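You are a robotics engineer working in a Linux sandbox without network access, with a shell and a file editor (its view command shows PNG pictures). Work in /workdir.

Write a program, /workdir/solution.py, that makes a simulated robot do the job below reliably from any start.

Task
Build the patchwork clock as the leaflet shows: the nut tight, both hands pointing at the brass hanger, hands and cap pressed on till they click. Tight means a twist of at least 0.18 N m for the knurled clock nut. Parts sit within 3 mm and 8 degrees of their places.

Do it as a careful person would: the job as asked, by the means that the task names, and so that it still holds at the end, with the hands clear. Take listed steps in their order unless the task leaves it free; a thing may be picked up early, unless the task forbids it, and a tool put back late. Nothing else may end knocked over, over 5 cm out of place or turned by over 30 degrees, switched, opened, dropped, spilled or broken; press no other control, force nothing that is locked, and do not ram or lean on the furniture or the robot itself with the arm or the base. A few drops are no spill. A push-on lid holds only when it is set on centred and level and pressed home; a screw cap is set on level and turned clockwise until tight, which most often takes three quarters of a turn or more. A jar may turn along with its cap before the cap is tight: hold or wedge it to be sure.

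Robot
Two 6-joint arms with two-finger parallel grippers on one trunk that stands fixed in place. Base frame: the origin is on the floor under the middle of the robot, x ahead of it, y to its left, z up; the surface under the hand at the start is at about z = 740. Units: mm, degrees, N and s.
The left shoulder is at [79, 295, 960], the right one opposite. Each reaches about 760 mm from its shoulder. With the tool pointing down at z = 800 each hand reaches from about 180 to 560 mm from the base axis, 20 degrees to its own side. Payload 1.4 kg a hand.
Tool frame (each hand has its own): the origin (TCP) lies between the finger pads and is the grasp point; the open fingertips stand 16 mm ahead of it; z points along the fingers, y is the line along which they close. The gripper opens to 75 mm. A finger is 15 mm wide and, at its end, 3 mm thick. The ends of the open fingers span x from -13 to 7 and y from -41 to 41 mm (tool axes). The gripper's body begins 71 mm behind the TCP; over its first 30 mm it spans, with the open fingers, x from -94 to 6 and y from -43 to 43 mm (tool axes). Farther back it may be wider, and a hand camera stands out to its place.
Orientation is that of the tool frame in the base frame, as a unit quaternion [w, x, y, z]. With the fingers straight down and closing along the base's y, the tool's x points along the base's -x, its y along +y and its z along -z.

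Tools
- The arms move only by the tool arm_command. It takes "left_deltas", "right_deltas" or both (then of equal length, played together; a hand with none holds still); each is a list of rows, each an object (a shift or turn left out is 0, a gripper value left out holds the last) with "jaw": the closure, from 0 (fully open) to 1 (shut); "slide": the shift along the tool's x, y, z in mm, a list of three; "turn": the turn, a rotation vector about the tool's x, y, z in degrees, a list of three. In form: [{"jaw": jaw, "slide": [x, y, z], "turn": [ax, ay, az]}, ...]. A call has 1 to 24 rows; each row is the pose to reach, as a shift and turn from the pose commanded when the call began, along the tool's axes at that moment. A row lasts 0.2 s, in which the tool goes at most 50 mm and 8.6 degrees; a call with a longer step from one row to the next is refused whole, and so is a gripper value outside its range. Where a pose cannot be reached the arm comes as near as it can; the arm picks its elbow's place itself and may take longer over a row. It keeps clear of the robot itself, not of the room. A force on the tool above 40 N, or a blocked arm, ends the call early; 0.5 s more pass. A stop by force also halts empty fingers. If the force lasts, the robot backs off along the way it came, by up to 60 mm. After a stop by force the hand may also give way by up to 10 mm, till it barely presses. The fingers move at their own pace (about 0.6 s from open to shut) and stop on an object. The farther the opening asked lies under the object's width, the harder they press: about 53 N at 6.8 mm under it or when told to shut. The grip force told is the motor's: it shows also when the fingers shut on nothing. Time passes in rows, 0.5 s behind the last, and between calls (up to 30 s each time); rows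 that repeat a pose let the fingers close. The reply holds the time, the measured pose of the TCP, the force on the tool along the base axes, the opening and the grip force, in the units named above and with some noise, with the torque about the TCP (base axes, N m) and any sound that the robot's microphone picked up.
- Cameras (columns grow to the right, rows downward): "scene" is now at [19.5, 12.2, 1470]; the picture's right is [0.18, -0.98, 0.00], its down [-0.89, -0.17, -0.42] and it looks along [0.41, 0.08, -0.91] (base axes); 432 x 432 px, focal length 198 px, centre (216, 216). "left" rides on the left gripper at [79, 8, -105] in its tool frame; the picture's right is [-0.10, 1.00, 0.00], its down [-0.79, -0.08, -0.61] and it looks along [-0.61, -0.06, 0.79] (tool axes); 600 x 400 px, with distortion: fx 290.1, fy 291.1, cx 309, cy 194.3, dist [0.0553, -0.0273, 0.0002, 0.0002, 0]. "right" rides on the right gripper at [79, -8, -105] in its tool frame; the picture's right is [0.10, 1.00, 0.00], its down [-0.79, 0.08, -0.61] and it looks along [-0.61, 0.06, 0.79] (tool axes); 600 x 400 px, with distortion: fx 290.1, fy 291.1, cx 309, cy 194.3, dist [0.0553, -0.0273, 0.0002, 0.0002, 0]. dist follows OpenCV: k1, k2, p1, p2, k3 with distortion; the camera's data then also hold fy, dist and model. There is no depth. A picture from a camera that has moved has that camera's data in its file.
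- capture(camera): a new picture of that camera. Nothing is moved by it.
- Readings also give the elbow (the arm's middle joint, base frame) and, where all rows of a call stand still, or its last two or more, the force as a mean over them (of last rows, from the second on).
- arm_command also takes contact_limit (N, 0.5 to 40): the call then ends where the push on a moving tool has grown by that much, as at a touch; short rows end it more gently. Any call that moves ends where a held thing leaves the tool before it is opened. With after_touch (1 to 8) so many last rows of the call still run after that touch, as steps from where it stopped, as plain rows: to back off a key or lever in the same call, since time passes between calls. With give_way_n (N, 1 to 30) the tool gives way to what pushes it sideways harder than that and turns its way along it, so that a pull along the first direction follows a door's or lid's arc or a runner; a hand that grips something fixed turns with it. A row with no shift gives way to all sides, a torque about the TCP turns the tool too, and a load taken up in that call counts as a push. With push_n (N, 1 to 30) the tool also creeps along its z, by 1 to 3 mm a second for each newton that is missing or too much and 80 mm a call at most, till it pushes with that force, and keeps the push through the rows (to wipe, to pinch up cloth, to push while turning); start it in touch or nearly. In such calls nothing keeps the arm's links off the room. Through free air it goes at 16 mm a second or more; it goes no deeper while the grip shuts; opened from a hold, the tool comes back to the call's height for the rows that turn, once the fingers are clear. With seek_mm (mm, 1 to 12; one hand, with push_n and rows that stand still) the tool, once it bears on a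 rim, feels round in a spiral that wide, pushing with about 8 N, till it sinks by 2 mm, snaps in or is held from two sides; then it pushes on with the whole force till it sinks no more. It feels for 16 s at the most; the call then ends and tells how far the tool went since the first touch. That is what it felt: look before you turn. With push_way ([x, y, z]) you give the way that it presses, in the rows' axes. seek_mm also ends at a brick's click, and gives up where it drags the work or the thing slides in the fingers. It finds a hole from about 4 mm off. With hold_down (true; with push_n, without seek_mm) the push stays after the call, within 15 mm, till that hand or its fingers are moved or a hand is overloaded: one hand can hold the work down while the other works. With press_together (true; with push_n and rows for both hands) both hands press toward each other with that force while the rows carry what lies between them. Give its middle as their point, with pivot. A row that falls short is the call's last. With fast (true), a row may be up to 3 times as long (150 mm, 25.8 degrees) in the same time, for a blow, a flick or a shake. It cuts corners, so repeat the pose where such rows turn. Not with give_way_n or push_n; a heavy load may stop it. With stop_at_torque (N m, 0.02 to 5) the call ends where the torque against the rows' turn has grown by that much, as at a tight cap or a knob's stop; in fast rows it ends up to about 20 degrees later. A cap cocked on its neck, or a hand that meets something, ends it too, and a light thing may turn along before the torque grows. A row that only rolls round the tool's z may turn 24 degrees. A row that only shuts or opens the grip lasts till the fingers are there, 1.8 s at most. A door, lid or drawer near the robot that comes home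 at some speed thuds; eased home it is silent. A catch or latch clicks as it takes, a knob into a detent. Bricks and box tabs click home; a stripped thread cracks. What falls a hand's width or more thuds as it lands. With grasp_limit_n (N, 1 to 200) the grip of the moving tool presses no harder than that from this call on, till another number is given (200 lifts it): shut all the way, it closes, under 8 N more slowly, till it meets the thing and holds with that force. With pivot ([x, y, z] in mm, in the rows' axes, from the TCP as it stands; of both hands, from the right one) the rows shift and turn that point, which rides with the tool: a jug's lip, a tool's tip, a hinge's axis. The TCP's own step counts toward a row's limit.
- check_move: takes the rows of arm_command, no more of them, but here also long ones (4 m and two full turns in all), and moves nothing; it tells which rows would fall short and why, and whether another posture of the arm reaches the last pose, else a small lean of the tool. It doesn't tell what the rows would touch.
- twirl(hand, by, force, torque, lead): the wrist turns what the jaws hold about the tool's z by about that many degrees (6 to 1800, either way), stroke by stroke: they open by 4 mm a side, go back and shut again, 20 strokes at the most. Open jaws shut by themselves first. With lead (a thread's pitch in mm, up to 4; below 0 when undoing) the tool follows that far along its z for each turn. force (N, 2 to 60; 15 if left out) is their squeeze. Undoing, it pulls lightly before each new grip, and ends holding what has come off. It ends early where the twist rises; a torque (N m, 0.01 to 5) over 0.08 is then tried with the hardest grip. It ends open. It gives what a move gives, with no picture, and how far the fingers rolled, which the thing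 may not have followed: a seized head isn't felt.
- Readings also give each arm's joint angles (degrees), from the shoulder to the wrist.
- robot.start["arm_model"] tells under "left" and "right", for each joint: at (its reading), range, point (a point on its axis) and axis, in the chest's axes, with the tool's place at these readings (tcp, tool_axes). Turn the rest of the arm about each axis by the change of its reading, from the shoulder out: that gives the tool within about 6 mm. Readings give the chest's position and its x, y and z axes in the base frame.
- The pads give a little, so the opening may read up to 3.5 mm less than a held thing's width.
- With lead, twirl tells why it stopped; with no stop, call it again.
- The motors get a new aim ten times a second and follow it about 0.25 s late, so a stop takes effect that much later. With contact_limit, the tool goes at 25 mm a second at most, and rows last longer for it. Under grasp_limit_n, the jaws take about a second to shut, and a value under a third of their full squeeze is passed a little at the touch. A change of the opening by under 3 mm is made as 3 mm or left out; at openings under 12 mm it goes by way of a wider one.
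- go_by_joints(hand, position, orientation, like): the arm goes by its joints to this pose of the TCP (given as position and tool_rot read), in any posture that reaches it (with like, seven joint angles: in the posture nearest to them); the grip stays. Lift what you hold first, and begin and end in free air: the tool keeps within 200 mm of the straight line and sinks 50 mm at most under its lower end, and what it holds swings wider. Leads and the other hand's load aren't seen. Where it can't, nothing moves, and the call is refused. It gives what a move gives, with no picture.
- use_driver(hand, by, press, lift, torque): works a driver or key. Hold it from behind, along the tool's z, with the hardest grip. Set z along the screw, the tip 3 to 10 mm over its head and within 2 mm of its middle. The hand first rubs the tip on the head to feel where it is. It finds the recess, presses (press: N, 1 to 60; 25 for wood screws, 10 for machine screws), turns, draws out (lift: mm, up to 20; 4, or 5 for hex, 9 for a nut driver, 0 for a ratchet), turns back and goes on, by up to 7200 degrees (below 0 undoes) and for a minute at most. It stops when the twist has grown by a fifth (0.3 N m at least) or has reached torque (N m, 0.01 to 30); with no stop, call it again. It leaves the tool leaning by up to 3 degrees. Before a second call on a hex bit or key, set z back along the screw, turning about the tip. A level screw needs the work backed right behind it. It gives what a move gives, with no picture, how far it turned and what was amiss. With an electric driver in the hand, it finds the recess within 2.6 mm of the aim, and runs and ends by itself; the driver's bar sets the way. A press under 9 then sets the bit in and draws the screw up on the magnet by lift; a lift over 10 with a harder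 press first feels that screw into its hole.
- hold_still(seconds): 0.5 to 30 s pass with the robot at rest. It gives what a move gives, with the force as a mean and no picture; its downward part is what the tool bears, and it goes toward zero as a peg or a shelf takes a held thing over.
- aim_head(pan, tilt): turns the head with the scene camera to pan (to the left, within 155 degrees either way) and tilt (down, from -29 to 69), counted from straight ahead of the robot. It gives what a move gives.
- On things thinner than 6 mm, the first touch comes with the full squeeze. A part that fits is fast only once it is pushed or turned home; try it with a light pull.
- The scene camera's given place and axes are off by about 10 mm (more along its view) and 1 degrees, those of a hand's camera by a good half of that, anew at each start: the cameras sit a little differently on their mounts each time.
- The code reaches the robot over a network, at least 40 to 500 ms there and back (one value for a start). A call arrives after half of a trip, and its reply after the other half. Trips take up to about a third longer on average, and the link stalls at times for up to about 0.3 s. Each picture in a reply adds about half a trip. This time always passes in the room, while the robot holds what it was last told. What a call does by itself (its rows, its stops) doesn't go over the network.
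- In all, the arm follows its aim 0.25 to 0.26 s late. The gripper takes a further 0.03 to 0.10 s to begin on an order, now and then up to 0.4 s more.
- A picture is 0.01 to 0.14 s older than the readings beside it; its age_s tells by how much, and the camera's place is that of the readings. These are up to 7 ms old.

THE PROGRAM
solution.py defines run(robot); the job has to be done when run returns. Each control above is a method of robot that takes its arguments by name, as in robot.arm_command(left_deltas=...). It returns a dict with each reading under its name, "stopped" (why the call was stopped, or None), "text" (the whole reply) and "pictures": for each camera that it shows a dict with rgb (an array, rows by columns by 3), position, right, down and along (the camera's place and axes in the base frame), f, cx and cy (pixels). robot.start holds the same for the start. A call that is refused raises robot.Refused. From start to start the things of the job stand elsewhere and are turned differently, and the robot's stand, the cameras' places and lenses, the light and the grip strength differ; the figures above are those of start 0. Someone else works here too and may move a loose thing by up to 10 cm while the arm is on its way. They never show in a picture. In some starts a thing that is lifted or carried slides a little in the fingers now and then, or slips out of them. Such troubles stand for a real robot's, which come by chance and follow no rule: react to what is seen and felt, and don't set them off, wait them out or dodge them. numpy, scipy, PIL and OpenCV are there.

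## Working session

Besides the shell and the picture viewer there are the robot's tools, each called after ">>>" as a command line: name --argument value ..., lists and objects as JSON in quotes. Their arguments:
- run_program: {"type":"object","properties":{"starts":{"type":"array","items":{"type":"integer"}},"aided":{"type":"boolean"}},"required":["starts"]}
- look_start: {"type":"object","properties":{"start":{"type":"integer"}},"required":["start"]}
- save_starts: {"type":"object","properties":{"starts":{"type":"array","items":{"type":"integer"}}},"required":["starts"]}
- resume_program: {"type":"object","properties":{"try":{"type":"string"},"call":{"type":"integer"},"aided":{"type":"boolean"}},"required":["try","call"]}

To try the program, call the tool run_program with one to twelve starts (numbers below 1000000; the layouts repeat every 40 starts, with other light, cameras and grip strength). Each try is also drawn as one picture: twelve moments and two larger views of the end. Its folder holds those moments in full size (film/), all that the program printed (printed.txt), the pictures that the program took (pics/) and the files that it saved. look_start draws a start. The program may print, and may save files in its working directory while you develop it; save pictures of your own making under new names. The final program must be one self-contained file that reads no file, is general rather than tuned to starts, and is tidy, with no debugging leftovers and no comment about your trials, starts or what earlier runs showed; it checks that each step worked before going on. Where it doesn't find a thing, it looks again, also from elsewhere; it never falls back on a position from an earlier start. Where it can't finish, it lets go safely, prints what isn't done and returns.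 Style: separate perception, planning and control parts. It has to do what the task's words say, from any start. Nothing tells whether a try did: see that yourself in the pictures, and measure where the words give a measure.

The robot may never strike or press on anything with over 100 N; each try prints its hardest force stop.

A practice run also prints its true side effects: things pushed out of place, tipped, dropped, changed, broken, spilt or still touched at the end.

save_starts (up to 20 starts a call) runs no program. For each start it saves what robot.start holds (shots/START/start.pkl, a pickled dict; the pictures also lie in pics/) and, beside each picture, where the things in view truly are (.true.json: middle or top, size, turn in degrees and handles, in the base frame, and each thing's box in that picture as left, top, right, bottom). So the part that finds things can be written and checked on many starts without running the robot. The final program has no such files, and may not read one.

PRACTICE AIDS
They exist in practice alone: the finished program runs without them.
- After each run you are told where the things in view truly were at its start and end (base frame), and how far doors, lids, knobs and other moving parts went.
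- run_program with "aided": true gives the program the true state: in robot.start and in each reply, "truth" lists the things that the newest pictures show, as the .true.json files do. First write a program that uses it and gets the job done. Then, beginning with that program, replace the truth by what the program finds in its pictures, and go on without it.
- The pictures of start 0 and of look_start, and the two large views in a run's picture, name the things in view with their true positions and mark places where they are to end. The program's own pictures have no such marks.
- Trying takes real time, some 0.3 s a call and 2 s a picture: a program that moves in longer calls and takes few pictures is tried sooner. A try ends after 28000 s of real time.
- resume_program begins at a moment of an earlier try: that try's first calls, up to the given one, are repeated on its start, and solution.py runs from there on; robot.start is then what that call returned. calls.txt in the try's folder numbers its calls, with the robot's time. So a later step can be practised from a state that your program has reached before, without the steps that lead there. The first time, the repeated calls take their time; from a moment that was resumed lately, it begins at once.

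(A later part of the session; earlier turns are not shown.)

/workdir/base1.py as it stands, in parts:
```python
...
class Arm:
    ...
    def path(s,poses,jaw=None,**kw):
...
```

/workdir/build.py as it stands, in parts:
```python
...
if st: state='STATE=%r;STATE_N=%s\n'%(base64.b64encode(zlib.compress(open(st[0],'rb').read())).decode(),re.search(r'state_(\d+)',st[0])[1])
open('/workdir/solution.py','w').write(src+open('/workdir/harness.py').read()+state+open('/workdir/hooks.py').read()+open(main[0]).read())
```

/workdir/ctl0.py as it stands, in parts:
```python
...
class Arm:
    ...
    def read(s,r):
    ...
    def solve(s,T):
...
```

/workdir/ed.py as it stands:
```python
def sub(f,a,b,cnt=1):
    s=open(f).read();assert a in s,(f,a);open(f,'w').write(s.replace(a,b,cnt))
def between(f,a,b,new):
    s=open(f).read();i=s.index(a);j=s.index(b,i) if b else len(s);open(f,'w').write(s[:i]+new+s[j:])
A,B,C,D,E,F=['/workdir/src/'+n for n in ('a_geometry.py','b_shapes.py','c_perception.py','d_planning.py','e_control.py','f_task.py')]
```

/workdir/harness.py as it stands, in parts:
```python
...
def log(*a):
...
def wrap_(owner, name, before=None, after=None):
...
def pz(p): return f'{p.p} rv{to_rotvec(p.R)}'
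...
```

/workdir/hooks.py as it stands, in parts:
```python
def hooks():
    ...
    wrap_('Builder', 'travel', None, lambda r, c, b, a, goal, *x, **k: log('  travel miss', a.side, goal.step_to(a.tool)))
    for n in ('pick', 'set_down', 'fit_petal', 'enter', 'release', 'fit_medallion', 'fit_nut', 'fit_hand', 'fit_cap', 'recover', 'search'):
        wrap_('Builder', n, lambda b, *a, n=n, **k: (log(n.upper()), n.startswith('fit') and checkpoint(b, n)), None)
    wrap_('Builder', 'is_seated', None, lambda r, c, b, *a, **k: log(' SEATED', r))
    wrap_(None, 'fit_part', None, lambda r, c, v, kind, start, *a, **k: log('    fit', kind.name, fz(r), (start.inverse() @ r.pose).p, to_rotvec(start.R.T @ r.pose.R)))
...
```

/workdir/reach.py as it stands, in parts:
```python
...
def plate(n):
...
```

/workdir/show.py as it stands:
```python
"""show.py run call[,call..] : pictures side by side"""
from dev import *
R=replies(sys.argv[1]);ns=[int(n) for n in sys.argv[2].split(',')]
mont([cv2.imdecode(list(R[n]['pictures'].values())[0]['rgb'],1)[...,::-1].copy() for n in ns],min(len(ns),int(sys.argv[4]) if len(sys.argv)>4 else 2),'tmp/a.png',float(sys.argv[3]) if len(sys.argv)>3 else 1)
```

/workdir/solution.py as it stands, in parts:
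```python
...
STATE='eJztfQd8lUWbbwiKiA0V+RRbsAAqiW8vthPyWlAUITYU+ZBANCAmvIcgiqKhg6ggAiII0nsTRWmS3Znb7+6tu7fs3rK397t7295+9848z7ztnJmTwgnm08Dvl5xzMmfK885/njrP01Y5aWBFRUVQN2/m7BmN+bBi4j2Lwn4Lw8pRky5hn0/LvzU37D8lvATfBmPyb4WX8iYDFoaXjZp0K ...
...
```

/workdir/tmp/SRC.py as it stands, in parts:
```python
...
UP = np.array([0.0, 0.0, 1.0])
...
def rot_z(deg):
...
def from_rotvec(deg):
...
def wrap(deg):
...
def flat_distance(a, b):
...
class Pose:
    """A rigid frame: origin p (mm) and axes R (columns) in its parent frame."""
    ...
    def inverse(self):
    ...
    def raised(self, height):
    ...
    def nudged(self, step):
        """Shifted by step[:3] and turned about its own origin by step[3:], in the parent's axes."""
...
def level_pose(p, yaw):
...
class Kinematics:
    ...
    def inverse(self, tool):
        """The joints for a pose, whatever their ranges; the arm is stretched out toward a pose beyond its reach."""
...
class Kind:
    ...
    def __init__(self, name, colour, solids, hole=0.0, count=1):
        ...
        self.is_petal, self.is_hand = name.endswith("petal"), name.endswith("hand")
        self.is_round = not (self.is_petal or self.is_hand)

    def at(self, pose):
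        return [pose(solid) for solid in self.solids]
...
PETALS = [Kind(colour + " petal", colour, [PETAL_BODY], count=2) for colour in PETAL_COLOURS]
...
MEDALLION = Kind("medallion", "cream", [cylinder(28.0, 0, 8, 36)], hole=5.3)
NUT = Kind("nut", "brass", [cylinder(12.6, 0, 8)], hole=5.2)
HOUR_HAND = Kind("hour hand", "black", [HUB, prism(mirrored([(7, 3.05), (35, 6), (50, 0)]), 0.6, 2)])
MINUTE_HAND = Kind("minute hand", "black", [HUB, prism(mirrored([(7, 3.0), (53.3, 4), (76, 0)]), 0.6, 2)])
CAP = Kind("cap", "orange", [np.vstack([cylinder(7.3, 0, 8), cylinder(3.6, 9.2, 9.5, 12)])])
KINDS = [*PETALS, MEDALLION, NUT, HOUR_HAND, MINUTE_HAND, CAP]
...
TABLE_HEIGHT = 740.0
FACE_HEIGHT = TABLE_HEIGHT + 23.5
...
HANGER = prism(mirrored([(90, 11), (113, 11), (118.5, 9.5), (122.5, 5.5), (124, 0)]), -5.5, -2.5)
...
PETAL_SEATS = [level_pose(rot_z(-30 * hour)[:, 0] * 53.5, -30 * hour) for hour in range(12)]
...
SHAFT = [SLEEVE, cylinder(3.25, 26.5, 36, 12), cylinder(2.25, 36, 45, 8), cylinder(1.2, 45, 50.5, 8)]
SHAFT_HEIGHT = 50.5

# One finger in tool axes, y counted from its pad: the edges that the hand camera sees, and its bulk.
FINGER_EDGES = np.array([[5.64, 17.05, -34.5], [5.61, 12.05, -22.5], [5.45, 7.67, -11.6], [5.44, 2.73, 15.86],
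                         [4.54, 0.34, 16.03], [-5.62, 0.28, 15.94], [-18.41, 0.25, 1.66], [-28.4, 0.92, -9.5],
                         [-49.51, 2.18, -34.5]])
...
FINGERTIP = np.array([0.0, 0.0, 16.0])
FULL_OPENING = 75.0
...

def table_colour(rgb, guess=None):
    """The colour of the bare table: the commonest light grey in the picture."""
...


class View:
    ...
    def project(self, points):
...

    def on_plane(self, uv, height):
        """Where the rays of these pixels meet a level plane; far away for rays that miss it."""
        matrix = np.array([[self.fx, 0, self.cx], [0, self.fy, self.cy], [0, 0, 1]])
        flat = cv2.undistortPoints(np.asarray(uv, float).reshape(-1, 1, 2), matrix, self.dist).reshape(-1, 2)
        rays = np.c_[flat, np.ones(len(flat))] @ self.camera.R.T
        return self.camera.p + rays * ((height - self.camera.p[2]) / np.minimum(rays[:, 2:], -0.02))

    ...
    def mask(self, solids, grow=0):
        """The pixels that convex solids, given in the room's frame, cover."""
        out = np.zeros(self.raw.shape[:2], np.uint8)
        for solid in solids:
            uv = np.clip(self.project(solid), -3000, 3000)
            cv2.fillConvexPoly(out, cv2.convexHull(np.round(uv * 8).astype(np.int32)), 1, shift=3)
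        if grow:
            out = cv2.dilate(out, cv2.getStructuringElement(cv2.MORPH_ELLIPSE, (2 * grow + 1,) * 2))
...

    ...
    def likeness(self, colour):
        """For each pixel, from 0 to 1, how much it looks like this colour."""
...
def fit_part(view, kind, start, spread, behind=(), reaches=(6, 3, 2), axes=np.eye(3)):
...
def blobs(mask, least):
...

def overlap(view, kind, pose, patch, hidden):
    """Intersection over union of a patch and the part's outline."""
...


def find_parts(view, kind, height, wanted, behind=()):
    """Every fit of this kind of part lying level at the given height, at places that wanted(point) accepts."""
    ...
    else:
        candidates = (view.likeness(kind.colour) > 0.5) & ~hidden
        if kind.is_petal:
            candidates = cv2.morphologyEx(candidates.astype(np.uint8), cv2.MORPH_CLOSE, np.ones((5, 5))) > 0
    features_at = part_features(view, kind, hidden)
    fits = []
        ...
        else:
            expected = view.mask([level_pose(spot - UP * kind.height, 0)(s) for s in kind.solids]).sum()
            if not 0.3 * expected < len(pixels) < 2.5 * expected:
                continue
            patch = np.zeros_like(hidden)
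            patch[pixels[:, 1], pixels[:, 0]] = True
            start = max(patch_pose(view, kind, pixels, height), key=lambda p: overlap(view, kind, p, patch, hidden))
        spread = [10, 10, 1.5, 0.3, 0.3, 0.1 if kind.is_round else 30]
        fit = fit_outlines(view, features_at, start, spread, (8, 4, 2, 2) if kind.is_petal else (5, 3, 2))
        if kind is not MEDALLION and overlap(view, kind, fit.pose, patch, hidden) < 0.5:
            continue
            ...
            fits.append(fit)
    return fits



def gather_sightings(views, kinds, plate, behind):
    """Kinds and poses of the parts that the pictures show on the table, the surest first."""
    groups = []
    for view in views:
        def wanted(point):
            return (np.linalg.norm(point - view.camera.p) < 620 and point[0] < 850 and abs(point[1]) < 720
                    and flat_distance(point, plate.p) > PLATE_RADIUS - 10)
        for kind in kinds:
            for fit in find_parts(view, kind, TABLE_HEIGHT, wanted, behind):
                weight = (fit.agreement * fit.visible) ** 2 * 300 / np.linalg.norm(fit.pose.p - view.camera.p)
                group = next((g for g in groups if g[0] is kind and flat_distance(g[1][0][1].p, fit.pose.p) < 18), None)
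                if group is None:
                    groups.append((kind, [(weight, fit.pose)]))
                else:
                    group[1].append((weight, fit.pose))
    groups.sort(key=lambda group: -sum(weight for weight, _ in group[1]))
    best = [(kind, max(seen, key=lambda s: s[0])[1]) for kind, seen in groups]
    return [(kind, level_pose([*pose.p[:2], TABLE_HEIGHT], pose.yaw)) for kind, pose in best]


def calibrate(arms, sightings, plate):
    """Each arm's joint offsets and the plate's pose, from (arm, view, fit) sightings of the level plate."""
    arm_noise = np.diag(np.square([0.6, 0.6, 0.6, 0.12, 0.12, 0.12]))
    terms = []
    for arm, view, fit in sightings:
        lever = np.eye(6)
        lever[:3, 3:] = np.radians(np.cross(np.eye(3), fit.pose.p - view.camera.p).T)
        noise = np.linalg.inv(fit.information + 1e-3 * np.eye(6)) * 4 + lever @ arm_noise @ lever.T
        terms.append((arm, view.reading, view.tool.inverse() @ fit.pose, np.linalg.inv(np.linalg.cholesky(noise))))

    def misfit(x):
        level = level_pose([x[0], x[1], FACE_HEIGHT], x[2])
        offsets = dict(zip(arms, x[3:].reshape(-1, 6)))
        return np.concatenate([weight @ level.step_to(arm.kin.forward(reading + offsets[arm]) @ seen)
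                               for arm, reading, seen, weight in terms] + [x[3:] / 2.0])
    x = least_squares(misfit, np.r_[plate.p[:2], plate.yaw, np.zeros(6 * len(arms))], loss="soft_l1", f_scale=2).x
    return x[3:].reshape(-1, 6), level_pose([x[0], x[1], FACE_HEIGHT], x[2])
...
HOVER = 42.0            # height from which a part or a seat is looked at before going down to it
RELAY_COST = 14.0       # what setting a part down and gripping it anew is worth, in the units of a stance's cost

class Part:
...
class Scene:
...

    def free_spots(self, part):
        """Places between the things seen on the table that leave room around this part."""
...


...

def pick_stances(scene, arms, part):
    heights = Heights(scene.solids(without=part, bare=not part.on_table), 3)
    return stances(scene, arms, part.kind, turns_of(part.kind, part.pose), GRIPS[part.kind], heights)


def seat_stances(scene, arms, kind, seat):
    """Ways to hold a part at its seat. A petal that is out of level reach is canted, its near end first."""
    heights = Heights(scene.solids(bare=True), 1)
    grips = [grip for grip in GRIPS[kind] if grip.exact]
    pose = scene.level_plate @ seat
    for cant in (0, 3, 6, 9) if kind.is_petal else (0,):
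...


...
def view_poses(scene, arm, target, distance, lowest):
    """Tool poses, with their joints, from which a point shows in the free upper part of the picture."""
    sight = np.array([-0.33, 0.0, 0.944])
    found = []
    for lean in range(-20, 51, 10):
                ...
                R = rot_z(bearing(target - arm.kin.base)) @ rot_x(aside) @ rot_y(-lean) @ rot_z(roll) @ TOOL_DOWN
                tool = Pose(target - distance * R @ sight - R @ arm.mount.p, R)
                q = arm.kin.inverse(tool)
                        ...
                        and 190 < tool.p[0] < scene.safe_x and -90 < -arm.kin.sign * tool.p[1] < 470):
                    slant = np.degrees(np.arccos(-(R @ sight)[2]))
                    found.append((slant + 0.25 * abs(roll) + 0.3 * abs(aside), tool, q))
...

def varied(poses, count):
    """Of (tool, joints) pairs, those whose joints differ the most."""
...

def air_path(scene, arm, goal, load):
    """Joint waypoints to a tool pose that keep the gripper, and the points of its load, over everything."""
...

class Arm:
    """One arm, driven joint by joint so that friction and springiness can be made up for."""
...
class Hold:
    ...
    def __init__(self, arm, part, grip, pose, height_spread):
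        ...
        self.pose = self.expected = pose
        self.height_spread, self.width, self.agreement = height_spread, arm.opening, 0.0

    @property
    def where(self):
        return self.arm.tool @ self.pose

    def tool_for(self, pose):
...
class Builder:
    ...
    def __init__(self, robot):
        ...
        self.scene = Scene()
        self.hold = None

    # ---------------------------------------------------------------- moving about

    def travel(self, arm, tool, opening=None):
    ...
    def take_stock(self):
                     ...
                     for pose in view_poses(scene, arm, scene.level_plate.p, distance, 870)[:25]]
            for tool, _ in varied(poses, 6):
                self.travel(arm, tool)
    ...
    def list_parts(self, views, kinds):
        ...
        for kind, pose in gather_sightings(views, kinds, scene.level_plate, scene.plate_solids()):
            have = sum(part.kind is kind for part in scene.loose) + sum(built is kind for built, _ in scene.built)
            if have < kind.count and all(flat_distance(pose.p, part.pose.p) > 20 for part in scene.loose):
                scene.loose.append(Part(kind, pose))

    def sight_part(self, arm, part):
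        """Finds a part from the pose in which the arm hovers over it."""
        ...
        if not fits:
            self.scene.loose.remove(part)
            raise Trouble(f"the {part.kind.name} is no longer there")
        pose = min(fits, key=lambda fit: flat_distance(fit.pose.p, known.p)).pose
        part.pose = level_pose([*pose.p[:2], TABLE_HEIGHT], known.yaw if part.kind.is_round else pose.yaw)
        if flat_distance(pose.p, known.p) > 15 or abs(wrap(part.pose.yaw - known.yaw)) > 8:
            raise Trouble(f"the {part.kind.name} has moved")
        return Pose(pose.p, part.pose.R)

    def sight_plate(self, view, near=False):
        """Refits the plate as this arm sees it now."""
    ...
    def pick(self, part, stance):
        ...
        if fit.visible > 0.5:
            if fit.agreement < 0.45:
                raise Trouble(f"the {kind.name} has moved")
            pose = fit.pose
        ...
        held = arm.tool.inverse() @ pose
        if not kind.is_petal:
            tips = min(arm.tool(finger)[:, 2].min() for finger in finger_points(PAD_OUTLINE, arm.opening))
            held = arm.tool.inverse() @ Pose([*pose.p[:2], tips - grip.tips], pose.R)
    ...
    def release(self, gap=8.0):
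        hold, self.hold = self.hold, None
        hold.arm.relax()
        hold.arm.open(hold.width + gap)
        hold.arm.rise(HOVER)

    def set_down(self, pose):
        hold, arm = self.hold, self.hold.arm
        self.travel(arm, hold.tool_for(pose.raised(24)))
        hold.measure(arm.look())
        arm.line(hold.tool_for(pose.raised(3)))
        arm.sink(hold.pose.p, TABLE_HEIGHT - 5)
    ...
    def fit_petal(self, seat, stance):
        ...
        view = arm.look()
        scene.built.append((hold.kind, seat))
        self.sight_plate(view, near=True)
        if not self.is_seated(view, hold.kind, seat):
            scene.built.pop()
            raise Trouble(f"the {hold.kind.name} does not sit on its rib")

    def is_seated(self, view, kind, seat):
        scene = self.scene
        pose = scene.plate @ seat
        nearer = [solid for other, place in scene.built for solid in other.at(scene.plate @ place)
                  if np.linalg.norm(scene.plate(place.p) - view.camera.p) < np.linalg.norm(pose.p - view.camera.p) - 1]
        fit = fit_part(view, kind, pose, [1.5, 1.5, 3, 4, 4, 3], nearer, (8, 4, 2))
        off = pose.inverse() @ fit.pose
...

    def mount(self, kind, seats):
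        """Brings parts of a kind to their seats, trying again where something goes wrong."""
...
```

View /workdir/tmp/a.png

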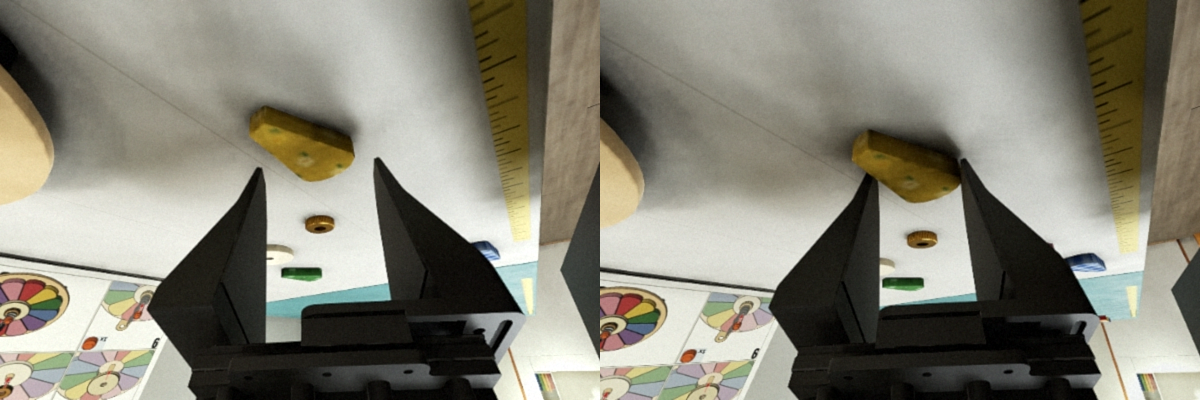

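View /workdir/runs/024_start7/film.png

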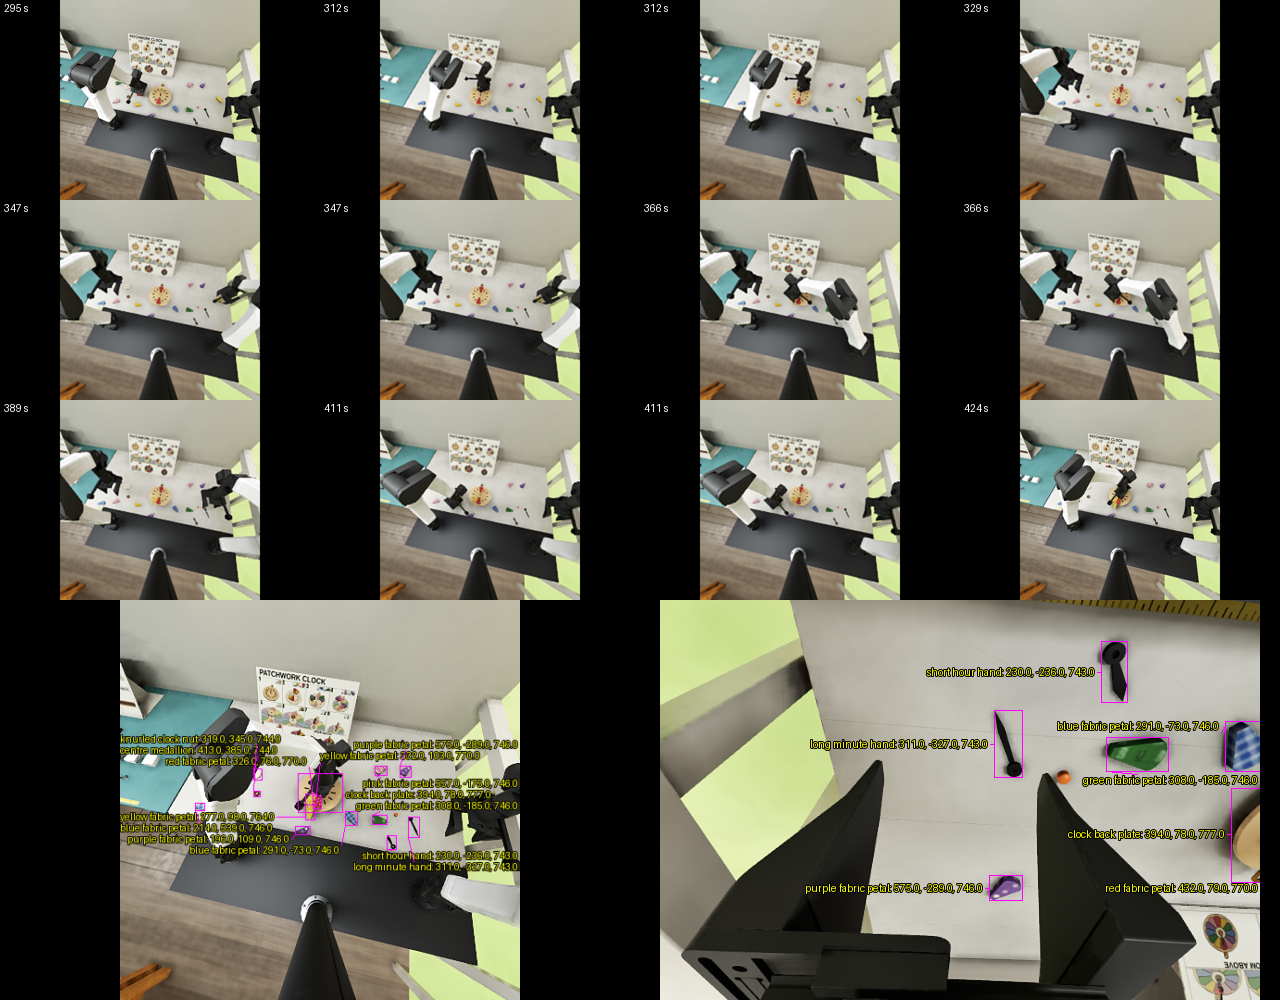

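```bash
cd /workdir && cat > tmp/e1.py <<'E'
import sys; sys.path.insert(0,'/workdir')
from ed import *
sub(C,'''    def on_plane(self, uv, height):
        """Where the rays of these pixels meet a level plane; far away for rays that miss it."""
        matrix = np.array([[self.fx, 0, self.cx], [0, self.fy, self.cy], [0, 0, 1]])
        flat = cv2.undistortPoints(np.asarray(uv, float).reshape(-1, 1, 2), matrix, self.dist).reshape(-1, 2)
        rays = np.c_[flat, np.ones(len(flat))] @ self.camera.R.T
''','''    def rays(self, uv):
        matrix = np.array([[self.fx, 0, self.cx], [0, self.fy, self.cy], [0, 0, 1]])
        flat = cv2.undistortPoints(np.asarray(uv, float).reshape(-1, 1, 2), matrix, self.dist).reshape(-1, 2)
        return np.c_[flat, np.ones(len(flat))] @ self.camera.R.T

    def on_plane(self, uv, height):
        """Where the rays of these pixels meet a level plane; far away for rays that miss it."""
        rays = self.rays(uv)
''')
between(C,'def overlap(','def find_parts(','''class Patch:
    """Connected pixels of one colour, cut out of a picture together with their surroundings."""

    BORDER = 40

    def __init__(self, view, pixels, hidden):
        self.view, self.middle, self.area = view, pixels.mean(0), len(pixels)
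        self.corner = np.maximum(pixels.min(0) - self.BORDER, 0)
        (left, top), (right, bottom) = self.corner, pixels.max(0) + self.BORDER
        self.open = ~hidden[top:bottom, left:right]
        self.mask = np.zeros_like(self.open)
        self.mask[pixels[:, 1] - top, pixels[:, 0] - left] = True

    def overlap(self, solids):
        """Intersection over union of the patch and the outline of some solids."""
        model = fill_hulls([self.view.project(solid) - self.corner for solid in solids], self.mask.shape) > 0
        model &= self.open
        return np.count_nonzero(model & self.mask) / np.count_nonzero(model | self.mask)

    def share_of(self, kind, spot):
        """The patch's size over that of a part lying level at a spot."""
        return self.area / max(self.view.mask(kind.at(Pose(spot - UP * kind.height / 2))).sum(), 1)


def colour_mask(view, kind):
    mask = (view.likeness(kind.colour) > 0.5).astype(np.uint8)
    return (cv2.morphologyEx(mask, cv2.MORPH_CLOSE, np.ones((5, 5))) if kind.is_petal else mask) > 0


''')
sub(C,'''def table_colour(''','''def fill_hulls(outlines, shape):
    out = np.zeros(shape, np.uint8)
    for uv in outlines:
        cv2.fillConvexPoly(out, cv2.convexHull(np.round(np.clip(uv, -3000, 3000) * 8).astype(np.int32)), 1, shift=3)
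    return out


def table_colour(''')
sub(C,'''        out = np.zeros(self.raw.shape[:2], np.uint8)
        for solid in solids:
            uv = np.clip(self.project(solid), -3000, 3000)
            cv2.fillConvexPoly(out, cv2.convexHull(np.round(uv * 8).astype(np.int32)), 1, shift=3)
''','''        out = fill_hulls([self.project(solid) for solid in solids], self.raw.shape[:2])
''')
sub(C,'''        candidates = (view.likeness(kind.colour) > 0.5) & ~hidden
        if kind.is_petal:
            candidates = cv2.morphologyEx(candidates.astype(np.uint8), cv2.MORPH_CLOSE, np.ones((5, 5))) > 0
''','''        candidates = colour_mask(view, kind) & ~hidden
''')
sub(C,'''            expected = view.mask([level_pose(spot - UP * kind.height, 0)(s) for s in kind.solids]).sum()
            if not 0.3 * expected < len(pixels) < 2.5 * expected:
                continue
            patch = np.zeros_like(hidden)
            patch[pixels[:, 1], pixels[:, 0]] = True
            start = max(patch_pose(view, kind, pixels, height), key=lambda p: overlap(view, kind, p, patch, hidden))
''','''            patch = Patch(view, pixels, hidden)
            if not 0.3 < patch.share_of(kind, spot) < 2.5:
                continue
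            start = max(patch_pose(view, kind, pixels, height), key=lambda pose: patch.overlap(kind.at(pose)))
''')
sub(C,"overlap(view, kind, fit.pose, patch, hidden) < 0.5","patch.overlap(kind.at(fit.pose)) < 0.5")
sub(C,'''    return fits



def gather''','''    return fits


def crossing(patches):
    """The point nearest to the rays through some patches, and by how far it misses the farthest."""
    rays = [patch.view.rays(patch.middle)[0] for patch in patches]
    across = np.array([np.eye(3) - np.outer(ray, ray) / (ray @ ray) for ray in rays])
    origins = np.array([patch.view.camera.p for patch in patches])
    point = np.linalg.solve(across.sum(0) + 1e-6 * np.eye(3), np.einsum("nij,nj->i", across, origins))
    return point, np.linalg.norm(np.einsum("nij,nj->ni", across, point - origins), axis=1).max()


def fit_patches(kind, patches, point):
    """The pose, at any tilt, in which a part near a point best explains its patches, and how well it does."""
    def score(pose):
        solids = kind.at(pose)
        sunk = max(TABLE_HEIGHT - 2 - min(solid[:, 2].min() for solid in solids), 0)
        return np.mean([patch.overlap(solids) for patch in patches]) - 0.01 * sunk - 0.0003 * pose.tilt

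    def improved(pose):
        for size in (4.0, 2.0, 1.0, 0.5):
            steps = np.vstack([np.eye(6), -np.eye(6)]) * [size, size, size, 3 * size, 3 * size, 3 * size]
            for _ in range(10):
                trial = max([pose] + [pose.nudged(step) for step in steps], key=score)
                if trial is pose:
                    break
                pose = trial
        return pose

    tilts = [np.eye(3)] + [from_rotvec(tilt * rot_z(way)[:, 0]) for tilt in (20, 40, 60, 85) for way in range(0, 360, 45)]
    turns = [tilt @ rot_z(yaw) for tilt in tilts for yaw in range(0, 360, 360 if kind.is_round else 20)]
    starts = sorted((Pose(point - R @ kind.middle, R) for R in turns), key=score)
    best = max(map(improved, starts[-6:]), key=score)
    return score(best), best


def find_strays(views, kind, known):
    """Poses, the likeliest first, of parts that lie anyhow, from pictures of one place taken from several sides.

    known: the solids of things that look alike but are accounted for.
    """
    patches = []
    for view in views:
        hidden = view.hidden(known)
        patches.append([Patch(view, pixels, hidden) for pixels in blobs(colour_mask(view, kind) & ~hidden, 12)])
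    found, tried = [], []
    for these, those in itertools.combinations(patches, 2):
        for pair in itertools.product(these, those):
            point, miss = crossing(pair)
            if (miss > 6 or not TABLE_HEIGHT - 8 < point[2] < FACE_HEIGHT + 60
                    or any(np.linalg.norm(point - other) < 12 for other in tried)
                    or not all(0.25 < patch.share_of(kind, point) < 2.2 for patch in pair)):
                continue
            tried.append(point)
            nearest = [min(some, key=lambda p: np.linalg.norm(p.view.project(point) - p.middle))
                       for some in patches if some]
            found.append(fit_patches(kind, [p for p in nearest if p in pair or crossing([*pair, p])[1] < 9], point))
    return [pose for score, pose in sorted(found, key=lambda f: -f[0]) if score > 0.55]


def gather''')
sub(B,'''        self.is_round = not (self.is_petal or self.is_hand)
''','''        self.is_round = not (self.is_petal or self.is_hand)
        self.middle = np.array([0.35 * self.radius if self.is_hand else 4.0 * self.is_petal, 0, self.height / 2])
''')

# planning
between(D,'def varied(','def air_path','''def varied(poses, count, trait):
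    """Of (tool, joints) pairs, the first and those that differ the most from it and from each other in a trait."""
    chosen = poses[:1]
    while len(chosen) < min(count, len(poses)):
        chosen.append(max(poses, key=lambda pose: min(np.linalg.norm(trait(*pose) - trait(*c)) for c in chosen)))
    return [tool for tool, _ in sorted(chosen, key=lambda pose: pose[1][5])]


''')
between(D,'def pick_stances(','def seat_stances','''def pick_stances(scene, arms, part):
    for bare, margin in ((False, 3), (False, 0), (True, 0)):
        heights = Heights(scene.solids(without=part, bare=bare), margin)
        found = stances(scene, arms, part.kind, turns_of(part.kind, part.pose), GRIPS[part.kind], heights)
        if found:
            return found
    return []


''')
sub(D,'''    def free_spots(''','''    def missing(self, kind):
        """How many parts of a kind are unaccounted for."""
        return kind.count - sum(part.kind is kind for part in self.loose) - sum(k is kind for k, _ in self.built)

    def free_seats(self, kind):
        return [seat for seat in SEATS[kind] if all(seat is not taken for _, taken in self.built)]

    def alike(self, kind):
        """The solids of the known things that have this kind's colour."""
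        placed = [(k, self.level_plate @ seat) for k, seat in self.built] + [(p.kind, p.pose) for p in self.loose]
        fixed = [self.level_plate(solid) for solid in (HANGER, *SHAFT)]
        return fixed + [solid for k, pose in placed if k.colour == kind.colour for solid in k.at(pose)]

    def free_spots(''')
sub(B,'''SHAFT_HEIGHT = 50.5
''','''SHAFT_HEIGHT = 50.5
SEATS = {kind: PETAL_SEATS[hour::6] for hour, kind in enumerate(PETALS)}
SEATS.update({kind: [Pose([0, 0, height])] for kind, height in (
    (MEDALLION, 10.5), (NUT, 18.5), (HOUR_HAND, 29.0), (MINUTE_HAND, 38.0), (CAP, 45.0))})
''')
sub(F,'''            for tool, _ in varied(poses, 6):''','''            for tool in varied(poses, 6, lambda tool, q: q * [2, 1, 1, 1, 1.5, 0.5]):''')
sub(F,'''            have = sum(part.kind is kind for part in scene.loose) + sum(built is kind for built, _ in scene.built)
            if have < kind.count and all(''','''            if scene.missing(kind) and all(''')
sub(F,'''    def sight_part(''','''    def look_around(self, target, count=3):
        """Pictures of a place from several sides."""
        for arm in sorted(self.arms, key=lambda arm: flat_distance(arm.kin.base, target)):
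            poses = [pose for distance in (270, 340, 430)
                     for pose in view_poses(self.scene, arm, target, distance, 860)[:30]]
            if len(poses) > 3:
                self.use(arm)
                views = []
                for tool in varied(poses, count, lambda tool, q: tool.R @ SIGHT_LINE):
                    self.travel(arm, tool, FULL_OPENING)
                    views.append(arm.look())
                return views
        return []

    def sight_part(''')
sub(D,"    sight = np.array([-0.33, 0.0, 0.944])\n    found","    found")
sub(D,"distance * R @ sight -","distance * R @ SIGHT_LINE -")
sub(D,"-(R @ sight)[2]","-(R @ SIGHT_LINE)[2]")
sub(D,"RELAY_COST = 14.0 ","SIGHT_LINE = np.array([-0.33, 0.0, 0.944])      # in tool axes, from the camera past the fingers\nRELAY_COST = 14.0 ")
E
python tmp/e1.py && cat > main2.py <<'E'
def main(b):
    arm=b.hold.arm; spot=b.hold.where.p.copy(); spot[2]=755; kind=b.hold.kind
    b.hold=None
    arm.get_in_step(); arm.open(75); arm.rise(30)
    views=b.look_around(spot)
    t=time.process_time()
    for p in find_strays(views,kind,b.scene.alike(kind)): log('STRAY',pz(p),p.tilt,p.yaw)
    log(time.process_time()-t,[t for t in SPY.truth if 'yellow' in t['name']])
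E
./build.py main2.py runs/024_start7/state_200.pkl
```

```text
(no output)
```

>>> resume_program --try "024_start7" --call 200 --aided true

```text
start 7: the program ran to its end; ended at 444 s after 10 calls; force stops 0; side effects: none; picture: runs/025_start7/film.png
truly, at the start (base frame, mm): clock back plate middle [395.0, 75.0, 777.0], turned -90.0 degrees; red fabric petal middle [364.0, 242.0, 746.0], turned 121.0 degrees; yellow fabric petal middle [265.0, 241.0, 746.0], turned 11.0 degrees; green fabric petal middle [308.0, -185.0, 746.0], turned -2.0 degrees; blue fabric petal middle [214.0, 539.0, 746.0], turned -158.0 degrees; purple fabric petal middle [196.0, 109.0, 746.0], turned 51.0 degrees; pink fabric petal middle [557.0, -175.0, 746.0], turned 39.0 degrees; red fabric petal middle [211.0, 321.0, 746.0], turned -95.0 degrees; yellow fabric petal middle [456.0, -434.0, 746.0], turned -57.0 degrees; green fabric petal middle [435.0, 480.0, 746.0], turned 29.0 degrees; blue fabric petal middle [291.0, -73.0, 746.0], turned -45.0 degrees; purple fabric petal middle [575.0, -289.0, 746.0], turned 53.0 degrees; pink fabric petal middle [255.0, 430.0, 746.0], turned -141.0 degrees; centre medallion middle [413.0, 385.0, 744.0], turned -135.0 degrees; knurled clock nut middle [319.0, 345.0, 744.0], turned -4.0 degrees; short hour hand middle [230.0, -236.0, 743.0], turned -57.0 degrees
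truly, at the end (base frame, mm): clock back plate middle [394.0, 78.0, 777.0], turned -89.0 degrees; red fabric petal middle [326.0, 76.0, 770.0], turned 89.0 degrees; yellow fabric petal middle [320.0, 53.0, 780.0], turned -76.0 degrees; green fabric petal middle [308.0, -185.0, 746.0], turned -2.0 degrees; purple fabric petal middle [196.0, 109.0, 746.0], turned 51.0 degrees; pink fabric petal middle [557.0, -175.0, 746.0], turned 39.0 degrees; red fabric petal middle [432.0, 79.0, 770.0], turned -89.0 degrees; yellow fabric petal middle [332.0, 103.0, 770.0], turned 61.0 degrees; blue fabric petal middle [291.0, -73.0, 746.0], turned -45.0 degrees; purple fabric petal middle [575.0, -289.0, 746.0], turned 53.0 degrees; centre medallion middle [413.0, 385.0, 744.0], turned -135.0 degrees; knurled clock nut middle [319.0, 345.0, 744.0], turned -4.0 degrees; short hour hand middle [230.0, -236.0, 743.0], turned -57.0 degrees; long minute hand middle [311.0, -327.0, 743.0], turned 115.0 degrees; clock shaft cap middle [348.0, -253.0, 745.0], turned 38.0 degrees; clock leaflet middle [697.0, 212.0, 873.0], turned -90.0 degrees
calls 210 clock 443.3 cpu 1
```

```bash
cd /workdir && W=400 ./lg 025 "." | head -40; cat runs/025*/calls.txt | tail -11 | tr '\n' ';'; python show.py 025 206,208,210 0.8 3
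```

```text
[205 433s] travel miss left [ 0.17 -0.39 1.98 -0.58 -0.05 0.17]
[207 438s] travel miss left [ 1.87 0.65 2.47 0.47 -0.97 0.11]
[209 443s] travel miss left [-0.63 -0.9 -0.34 0.22 0.21 -0.07]
[210 443s] STRAY [324.7 57.14 774.22] rv[20.33 -0.24 14.18] 20.27964116110517 13.853339604073966
[210 443s] 0.38796098200000007 [{name: yellow fabric petal, centre: [320.0, 53.0, 780.0], size: [37.0, 59.0, 12.0], yaw: -76.0, tilt: 17, foot_top_z: [768.0, 791.0]}, {name: yellow fabric petal, centre: [332.0, 103.0, 770.0], size: [37.0, 59.0, 12.0], yaw: 61.0, tilt: 0, foot_top_z: [764.0, 776.0]}]
[210 443s] CHECKPOINT 210 end
200 423.4 s arm_command;201 424.4 s go_by_joints;202 425.8 s arm_command;203 426.9 s arm_command;204 430.0 s arm_command;205 432.6 s arm_command;206 432.9 s capture;207 438.0 s arm_command;208 438.2 s capture;209 443.3 s arm_command;210 443.4 s capture;
```

View /workdir/tmp/a.png

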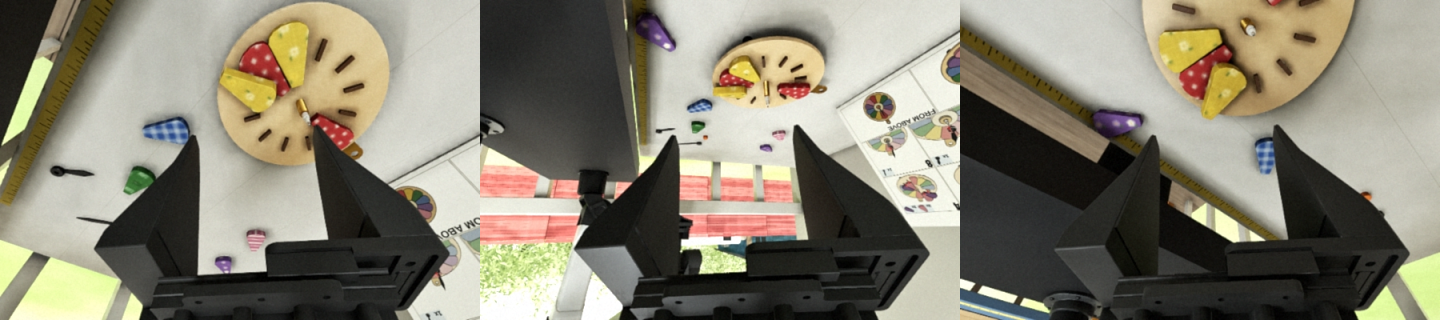

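```bash
cd /workdir && cat > tmp/e2.py <<'E'
import sys; sys.path.insert(0,'/workdir')
from ed import *
sub(F,'''        self.height_spread, self.width, self.agreement = height_spread, arm.opening, 0.0
''','''        self.height_spread, self.width, self.agreement = height_spread, arm.opening, 0.0

    @property
    def is_empty(self):
        return self.arm.opening < 0.55 * self.width
''')
between(F,'    def sight_part(','    def sight_plate(','''    def inspect(self, kind, place):
        """Looks closely around a place for missing parts of a kind, however they lie."""
        scene, views = self.scene, self.look_around(place)
        for pose in find_strays(views, kind, scene.alike(kind))[:scene.missing(kind)]:
            if pose.tilt < 12 and pose(kind.middle)[2] < TABLE_HEIGHT + kind.height / 2 + 4:
                pose = level_pose([*pose.p[:2], TABLE_HEIGHT], pose.yaw)
            seats = [seat for seat in scene.free_seats(kind) if kind.is_petal
                     and np.linalg.norm(scene.plate(seat.p) - pose.p) < 7 and self.shows_seated(views, kind, seat)]
            if seats:
                scene.built.append((kind, seats[0]))
            else:
                scene.loose.append(Part(kind, pose))
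        self.list_parts(views, [kind])

    def search(self, kind):
        """Finds the missing parts of a kind: where something was last lost, on the plate, or anywhere else."""
        scene = self.scene
        for place in (self.last_seen, scene.level_plate.p):
            if scene.missing(kind) and place is not None:
                self.inspect(kind, place)
        self.last_seen = None
        for shift, arm in itertools.product((0, 45), self.arms):
            if scene.missing(kind):
                views = self.sweep(arm, shift)
                self.list_parts(views, [kind])
                for pose in find_strays(views, kind, scene.alike(kind))[:3]:
                    if scene.missing(kind):
                        self.inspect(kind, pose.p)
        if not any(part.kind is kind for part in scene.loose) and scene.free_seats(kind):
            raise Trouble(f"the {kind.name} is nowhere to be seen")

    def review_plate(self):
        """Finds the plate anew and strikes off the petals that no longer sit on it."""
        scene = self.scene
        for _ in range(2):
            views = self.look_around(scene.level_plate.p)
            fits = [find_plate(view, scene.plate.p, 130, scene.built) for view in views]
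            if not any(fits):
                continue
            before, scene.plate = scene.plate, max(filter(None, fits), key=lambda fit: fit.points).pose
            if flat_distance(before.p, scene.plate.p) < 30:
                scene.built = [(kind, seat) for kind, seat in scene.built
                               if not kind.is_petal or self.shows_seated(views, kind, seat)]
                return
        raise Trouble("the plate is nowhere to be seen")

    def shows_seated(self, views, kind, seat):
        for view in views:
            fit = fit_plate(view, self.scene.level_plate, [5, 5, 4, 0.5, 0.5, 1.5], self.scene.built, (), (12, 6, 3, 2))
            if fit.agreement > 0.5 and self.is_seated(view, fit.pose, kind, seat):
                return True
        return False

    def sight_part(self, arm, part):
        """Finds a part from the pose in which the arm hovers over it."""
        view, known = arm.look(), part.pose
        self.last_seen = known.p
        if part.on_table:
            fits = find_parts(view, part.kind, TABLE_HEIGHT, lambda p: flat_distance(p, known.p) < 130)
            fits = [fit for fit in fits if all(flat_distance(fit.pose.p, other.pose.p) > 20
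                                               for other in self.scene.loose if other is not part)]
        else:
            fits = [fit_part(view, part.kind, known, [6, 6, 2, 5, 5, 6], (), (10, 6, 3, 2))]
            fits = [fit for fit in fits if fit.agreement > 0.35]
        if not fits:
            self.scene.loose.remove(part)
            raise Moved(f"the {part.kind.name} is no longer there")
        pose = min(fits, key=lambda fit: flat_distance(fit.pose.p, known.p)).pose
        if not part.on_table:
            return pose
        part.pose = level_pose([*pose.p[:2], TABLE_HEIGHT], known.yaw if part.kind.is_round else pose.yaw)
        if flat_distance(pose.p, known.p) > 15 or abs(wrap(part.pose.yaw - known.yaw)) > 8:
            raise Moved(f"the {part.kind.name} has moved")
        return Pose(pose.p, part.pose.R)

''')
sub(F,'''            if fit.agreement < 0.45:
                raise Trouble(f"the {kind.name} has moved")''','''            if fit.agreement < (0.45 if part.on_table else 0.25):
                raise Moved(f"the {kind.name} has moved")''')
sub(F,'''        if kind.is_petal:
            arm.poise(FINGERTIP, tool(FINGERTIP), (-1.0, 1.0), 1.0)
        else:
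            arm.poise(FINGERTIP, tool(FINGERTIP), (1.0, 5.0), 0.8)
            arm.sink(FINGERTIP, tool(FINGERTIP)[2] - 5)
''','''        self.scene.loose.remove(part)
        by_touch = part.on_table and not kind.is_petal
        if by_touch:
            arm.poise(FINGERTIP, tool(FINGERTIP), (1.0, 5.0), 0.8)
            arm.sink(FINGERTIP, tool(FINGERTIP)[2] - 5)
        else:
            arm.poise(FINGERTIP, tool(FINGERTIP), (-1.0, 1.0), 1.0)
''')
sub(F,'''        if not kind.is_petal:
            tips =''','''        if by_touch:
            tips =''')
sub(F,'''        self.scene.loose.remove(part)
        self.hold = Hold(arm, part, grip, held, 1.0 if kind.is_petal else 0.25)''','''        self.hold = Hold(arm, part, grip, held, 0.25 if by_touch else 1.0)''')
sub(F,'''        scene.built.append((hold.kind, seat))
        self.sight_plate(view, near=True)
        if not self.is_seated(view, hold.kind, seat):
            scene.built.pop()
            raise Trouble(f"the {hold.kind.name} does not sit on its rib")

    def is_seated(self, view, kind, seat):
        scene = self.scene
        pose = scene.plate @ seat
        nearer = [solid for other, place in scene.built for solid in other.at(scene.plate @ place)
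                  if np.linalg.norm(scene.plate(place.p) - view.camera.p) < np.linalg.norm(pose.p - view.camera.p) - 1]
''','''        scene.built.append((hold.kind, seat))
        self.sight_plate(view, near=True)
        if not self.is_seated(view, scene.plate, hold.kind, seat):
            raise Trouble(f"the {hold.kind.name} does not seem to sit on its rib")

    def is_seated(self, view, plate, kind, seat):
        pose = plate @ seat
        nearer = [solid for other, place in self.scene.built for solid in other.at(plate @ place)
                  if np.linalg.norm(plate(place.p) - view.camera.p) < np.linalg.norm(pose.p - view.camera.p) - 1]
''')
sub(F,'''        hold, self.hold = self.hold, None
        hold.arm.relax()''','''        hold, self.hold = self.hold, None
        self.last_seen = hold.where.p
        hold.arm.relax()''')
sub(F,'''        self.hold = None

    # ---------------------------------------------------------------- moving about''','''        self.hold = None
        self.last_seen = None           # where to begin looking for a part that has gone missing

    # ---------------------------------------------------------------- moving about''')
sub(F,'''    def set_down(self, pose):
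        hold, arm = self.hold, self.hold.arm
        self.travel(arm, hold.tool_for(pose.raised(24)))
        hold.measure(arm.look())
''','''    def set_down(self, pose, blindly=False):
        hold, arm = self.hold, self.hold.arm
        self.travel(arm, hold.tool_for(pose.raised(24)))
        if not blindly:
            hold.measure(arm.look())
''')
between(F,'    def mount(',None,'''    def carry(self, kind):
        """Takes a part of this kind to its seat, or to a place from which that can be done."""
        if self.scene.missing(kind):
            self.search(kind)
            if not self.scene.free_seats(kind):
                return
        plan = self.plan(kind, self.scene.free_seats(kind))
        self.haven = plan.part.pose @ plan.part.pose.inverse() @ plan.start.pose if plan.part.on_table else plan.end.pose
        self.pick(plan.part, plan.start)
        if plan.seat is None:
            self.set_down(plan.end.pose)
        else:
            self.fit_petal(plan.seat, plan.end)

    def free_hands(self):
        """Backs both hands out of whatever they were doing; a part still held goes back onto the table."""
        for arm in self.arms:
            if not arm.in_step:
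                arm.get_in_step()
            hold = self.hold if self.hold and self.hold.arm is arm else None
            if hold and not hold.is_empty:
                arm.rise(max(FACE_HEIGHT + SHAFT_HEIGHT + 8 - hold.where.p[2], 10) if not hold.kind.is_petal else 15)
                self.set_down(self.haven, blindly=True)
            elif hold:
                self.last_seen, self.hold = np.array([*hold.where.p[:2], TABLE_HEIGHT + 15]), None
            if arm.tool(FINGERTIP)[2] < FACE_HEIGHT + SHAFT_HEIGHT + 10:
                if arm.opening < FULL_OPENING - 5:
                    arm.open(arm.opening + 6)
                arm.rise(HOVER)

    def build(self):
        """Works on the first unfinished step until all are done, sorting things out after each setback."""
        setbacks, disturbed = dict.fromkeys(KINDS, 0), False
        while True:
            kind = next((kind for kind in KINDS if self.scene.free_seats(kind)), None)
            if kind is None or not kind.is_petal:
                return
            try:
                if disturbed:
                    self.free_hands()
                    self.review_plate()
                    disturbed = False
                else:
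                    self.carry(kind)
            except Trouble as trouble:
                print(f"{trouble}; trying again")
                disturbed = disturbed or not isinstance(trouble, Moved)
                setbacks[kind] += 1
                if setbacks[kind] > 5:
                    raise


def run(robot):
    builder = Builder(robot)
    builder.take_stock()
    builder.build()
''')
sub(F,"plan.part.pose @ plan.part.pose.inverse() @ plan.start.pose if","plan.start.pose if")
sub(E,'''class Arm:''','''class Moved(Trouble):
    """A loose part is not where it was seen."""


class Arm:''')
E
python tmp/e2.py && cat > main_all.py <<'E'
def main(b):
    if not STATE: b.take_stock()
    b.build()
E
cat > main2.py <<'E'
def main(b):
    b.last_seen=None
    b.free_hands(); b.review_plate()
    b.build()
E
sed -i "s/'recover', 'search')/'free_hands', 'search', 'inspect', 'review_plate', 'sweep')/" hooks.py
python - <<'E'
s=open('/workdir/hooks.py').read()
s=s.replace("    wrap_('Builder', 'is_seated'","    wrap_(None, 'find_strays', None, lambda r, c, v, k, *a: log(' STRAYS', k.name, [(p.p, round(p.tilt), round(p.yaw)) for p in r]))\n    wrap_('Builder', 'carry')\n    wrap_('Builder', 'is_seated'")
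open('/workdir/hooks.py','w').write(s)
E
./build.py main2.py runs/024_start7/state_200.pkl
```

```text
(no output)
```

>>> resume_program --try "024_start7" --call 200 --aided true

```text
start 7: the program ran to its end; ended at 428 s after 3 calls; force stops 0; side effects: dp petal is still touched; picture: runs/026_start7/film.png
truly, at the start (base frame, mm): clock back plate middle [395.0, 75.0, 777.0], turned -90.0 degrees; red fabric petal middle [364.0, 242.0, 746.0], turned 121.0 degrees; yellow fabric petal middle [265.0, 241.0, 746.0], turned 11.0 degrees; green fabric petal middle [308.0, -185.0, 746.0], turned -2.0 degrees; blue fabric petal middle [214.0, 539.0, 746.0], turned -158.0 degrees; purple fabric petal middle [196.0, 109.0, 746.0], turned 51.0 degrees; pink fabric petal middle [557.0, -175.0, 746.0], turned 39.0 degrees; red fabric petal middle [211.0, 321.0, 746.0], turned -95.0 degrees; yellow fabric petal middle [456.0, -434.0, 746.0], turned -57.0 degrees; green fabric petal middle [435.0, 480.0, 746.0], turned 29.0 degrees; blue fabric petal middle [291.0, -73.0, 746.0], turned -45.0 degrees; purple fabric petal middle [575.0, -289.0, 746.0], turned 53.0 degrees; pink fabric petal middle [255.0, 430.0, 746.0], turned -141.0 degrees; centre medallion middle [413.0, 385.0, 744.0], turned -135.0 degrees; knurled clock nut middle [319.0, 345.0, 744.0], turned -4.0 degrees; short hour hand middle [230.0, -236.0, 743.0], turned -57.0 degrees
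truly, at the end (base frame, mm): clock back plate middle [394.0, 78.0, 777.0], turned -89.0 degrees; red fabric petal middle [326.0, 76.0, 770.0], turned 89.0 degrees; yellow fabric petal middle [322.0, 55.0, 823.0], turned -77.0 degrees; green fabric petal middle [308.0, -185.0, 746.0], turned -2.0 degrees; blue fabric petal middle [214.0, 539.0, 746.0], turned -158.0 degrees; purple fabric petal middle [196.0, 109.0, 746.0], turned 51.0 degrees; pink fabric petal middle [557.0, -175.0, 746.0], turned 39.0 degrees; red fabric petal middle [432.0, 79.0, 770.0], turned -89.0 degrees; yellow fabric petal middle [332.0, 103.0, 770.0], turned 61.0 degrees; green fabric petal middle [435.0, 480.0, 746.0], turned 29.0 degrees; blue fabric petal middle [291.0, -73.0, 746.0], turned -45.0 degrees; purple fabric petal middle [575.0, -289.0, 746.0], turned 53.0 degrees; pink fabric petal middle [255.0, 430.0, 746.0], turned -141.0 degrees; centre medallion middle [413.0, 385.0, 744.0], turned -135.0 degrees; knurled clock nut middle [319.0, 345.0, 744.0], turned -4.0 degrees; short hour hand middle [230.0, -236.0, 743.0], turned -57.0 degrees
Traceback (most recent call last):
  File "solution.py", line 1974, in run
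    main(B)
    ~~~~^^^
  File "solution.py", line 1982, in main
    b.free_hands(); b.review_plate()
    ~~~~~~~~~~~~^^
  File "solution.py", line 1909, in w
    try: r = f(*a, **k)
             ~^^^^^^^^^
  File "solution.py", line 1815, in free_hands
    self.set_down(self.haven, blindly=True)
                  ^^^^^^^^^^
AttributeError: 'Builder' object has no attribute 'haven'

calls 203 clock 428.2 cpu 0
```

```bash
cd /workdir; W=150 ./lg 026 "PLAN|TROUBLE|STRAY|SEATED|REVIEW|Trace|Error" | head -90
```

```text
[203 428s] Traceback (most recent call last:
AttributeError: Builder object has no attribute haven
```

```bash
cd /workdir && sed -i 's/^        self.last_seen = None           # where/        self.haven = None               # where the held part can be put back\n&/' src/f_task.py && cat > main2.py <<'E'
def main(b):
    b.last_seen=b.haven=None
    a=b.hold.arm; a.get_in_step(); a.open(75); a.opening=0
    b.free_hands(); b.review_plate()
    b.build()
E
./build.py main2.py runs/024_start7/state_200.pkl
```

```text
(no output)
```

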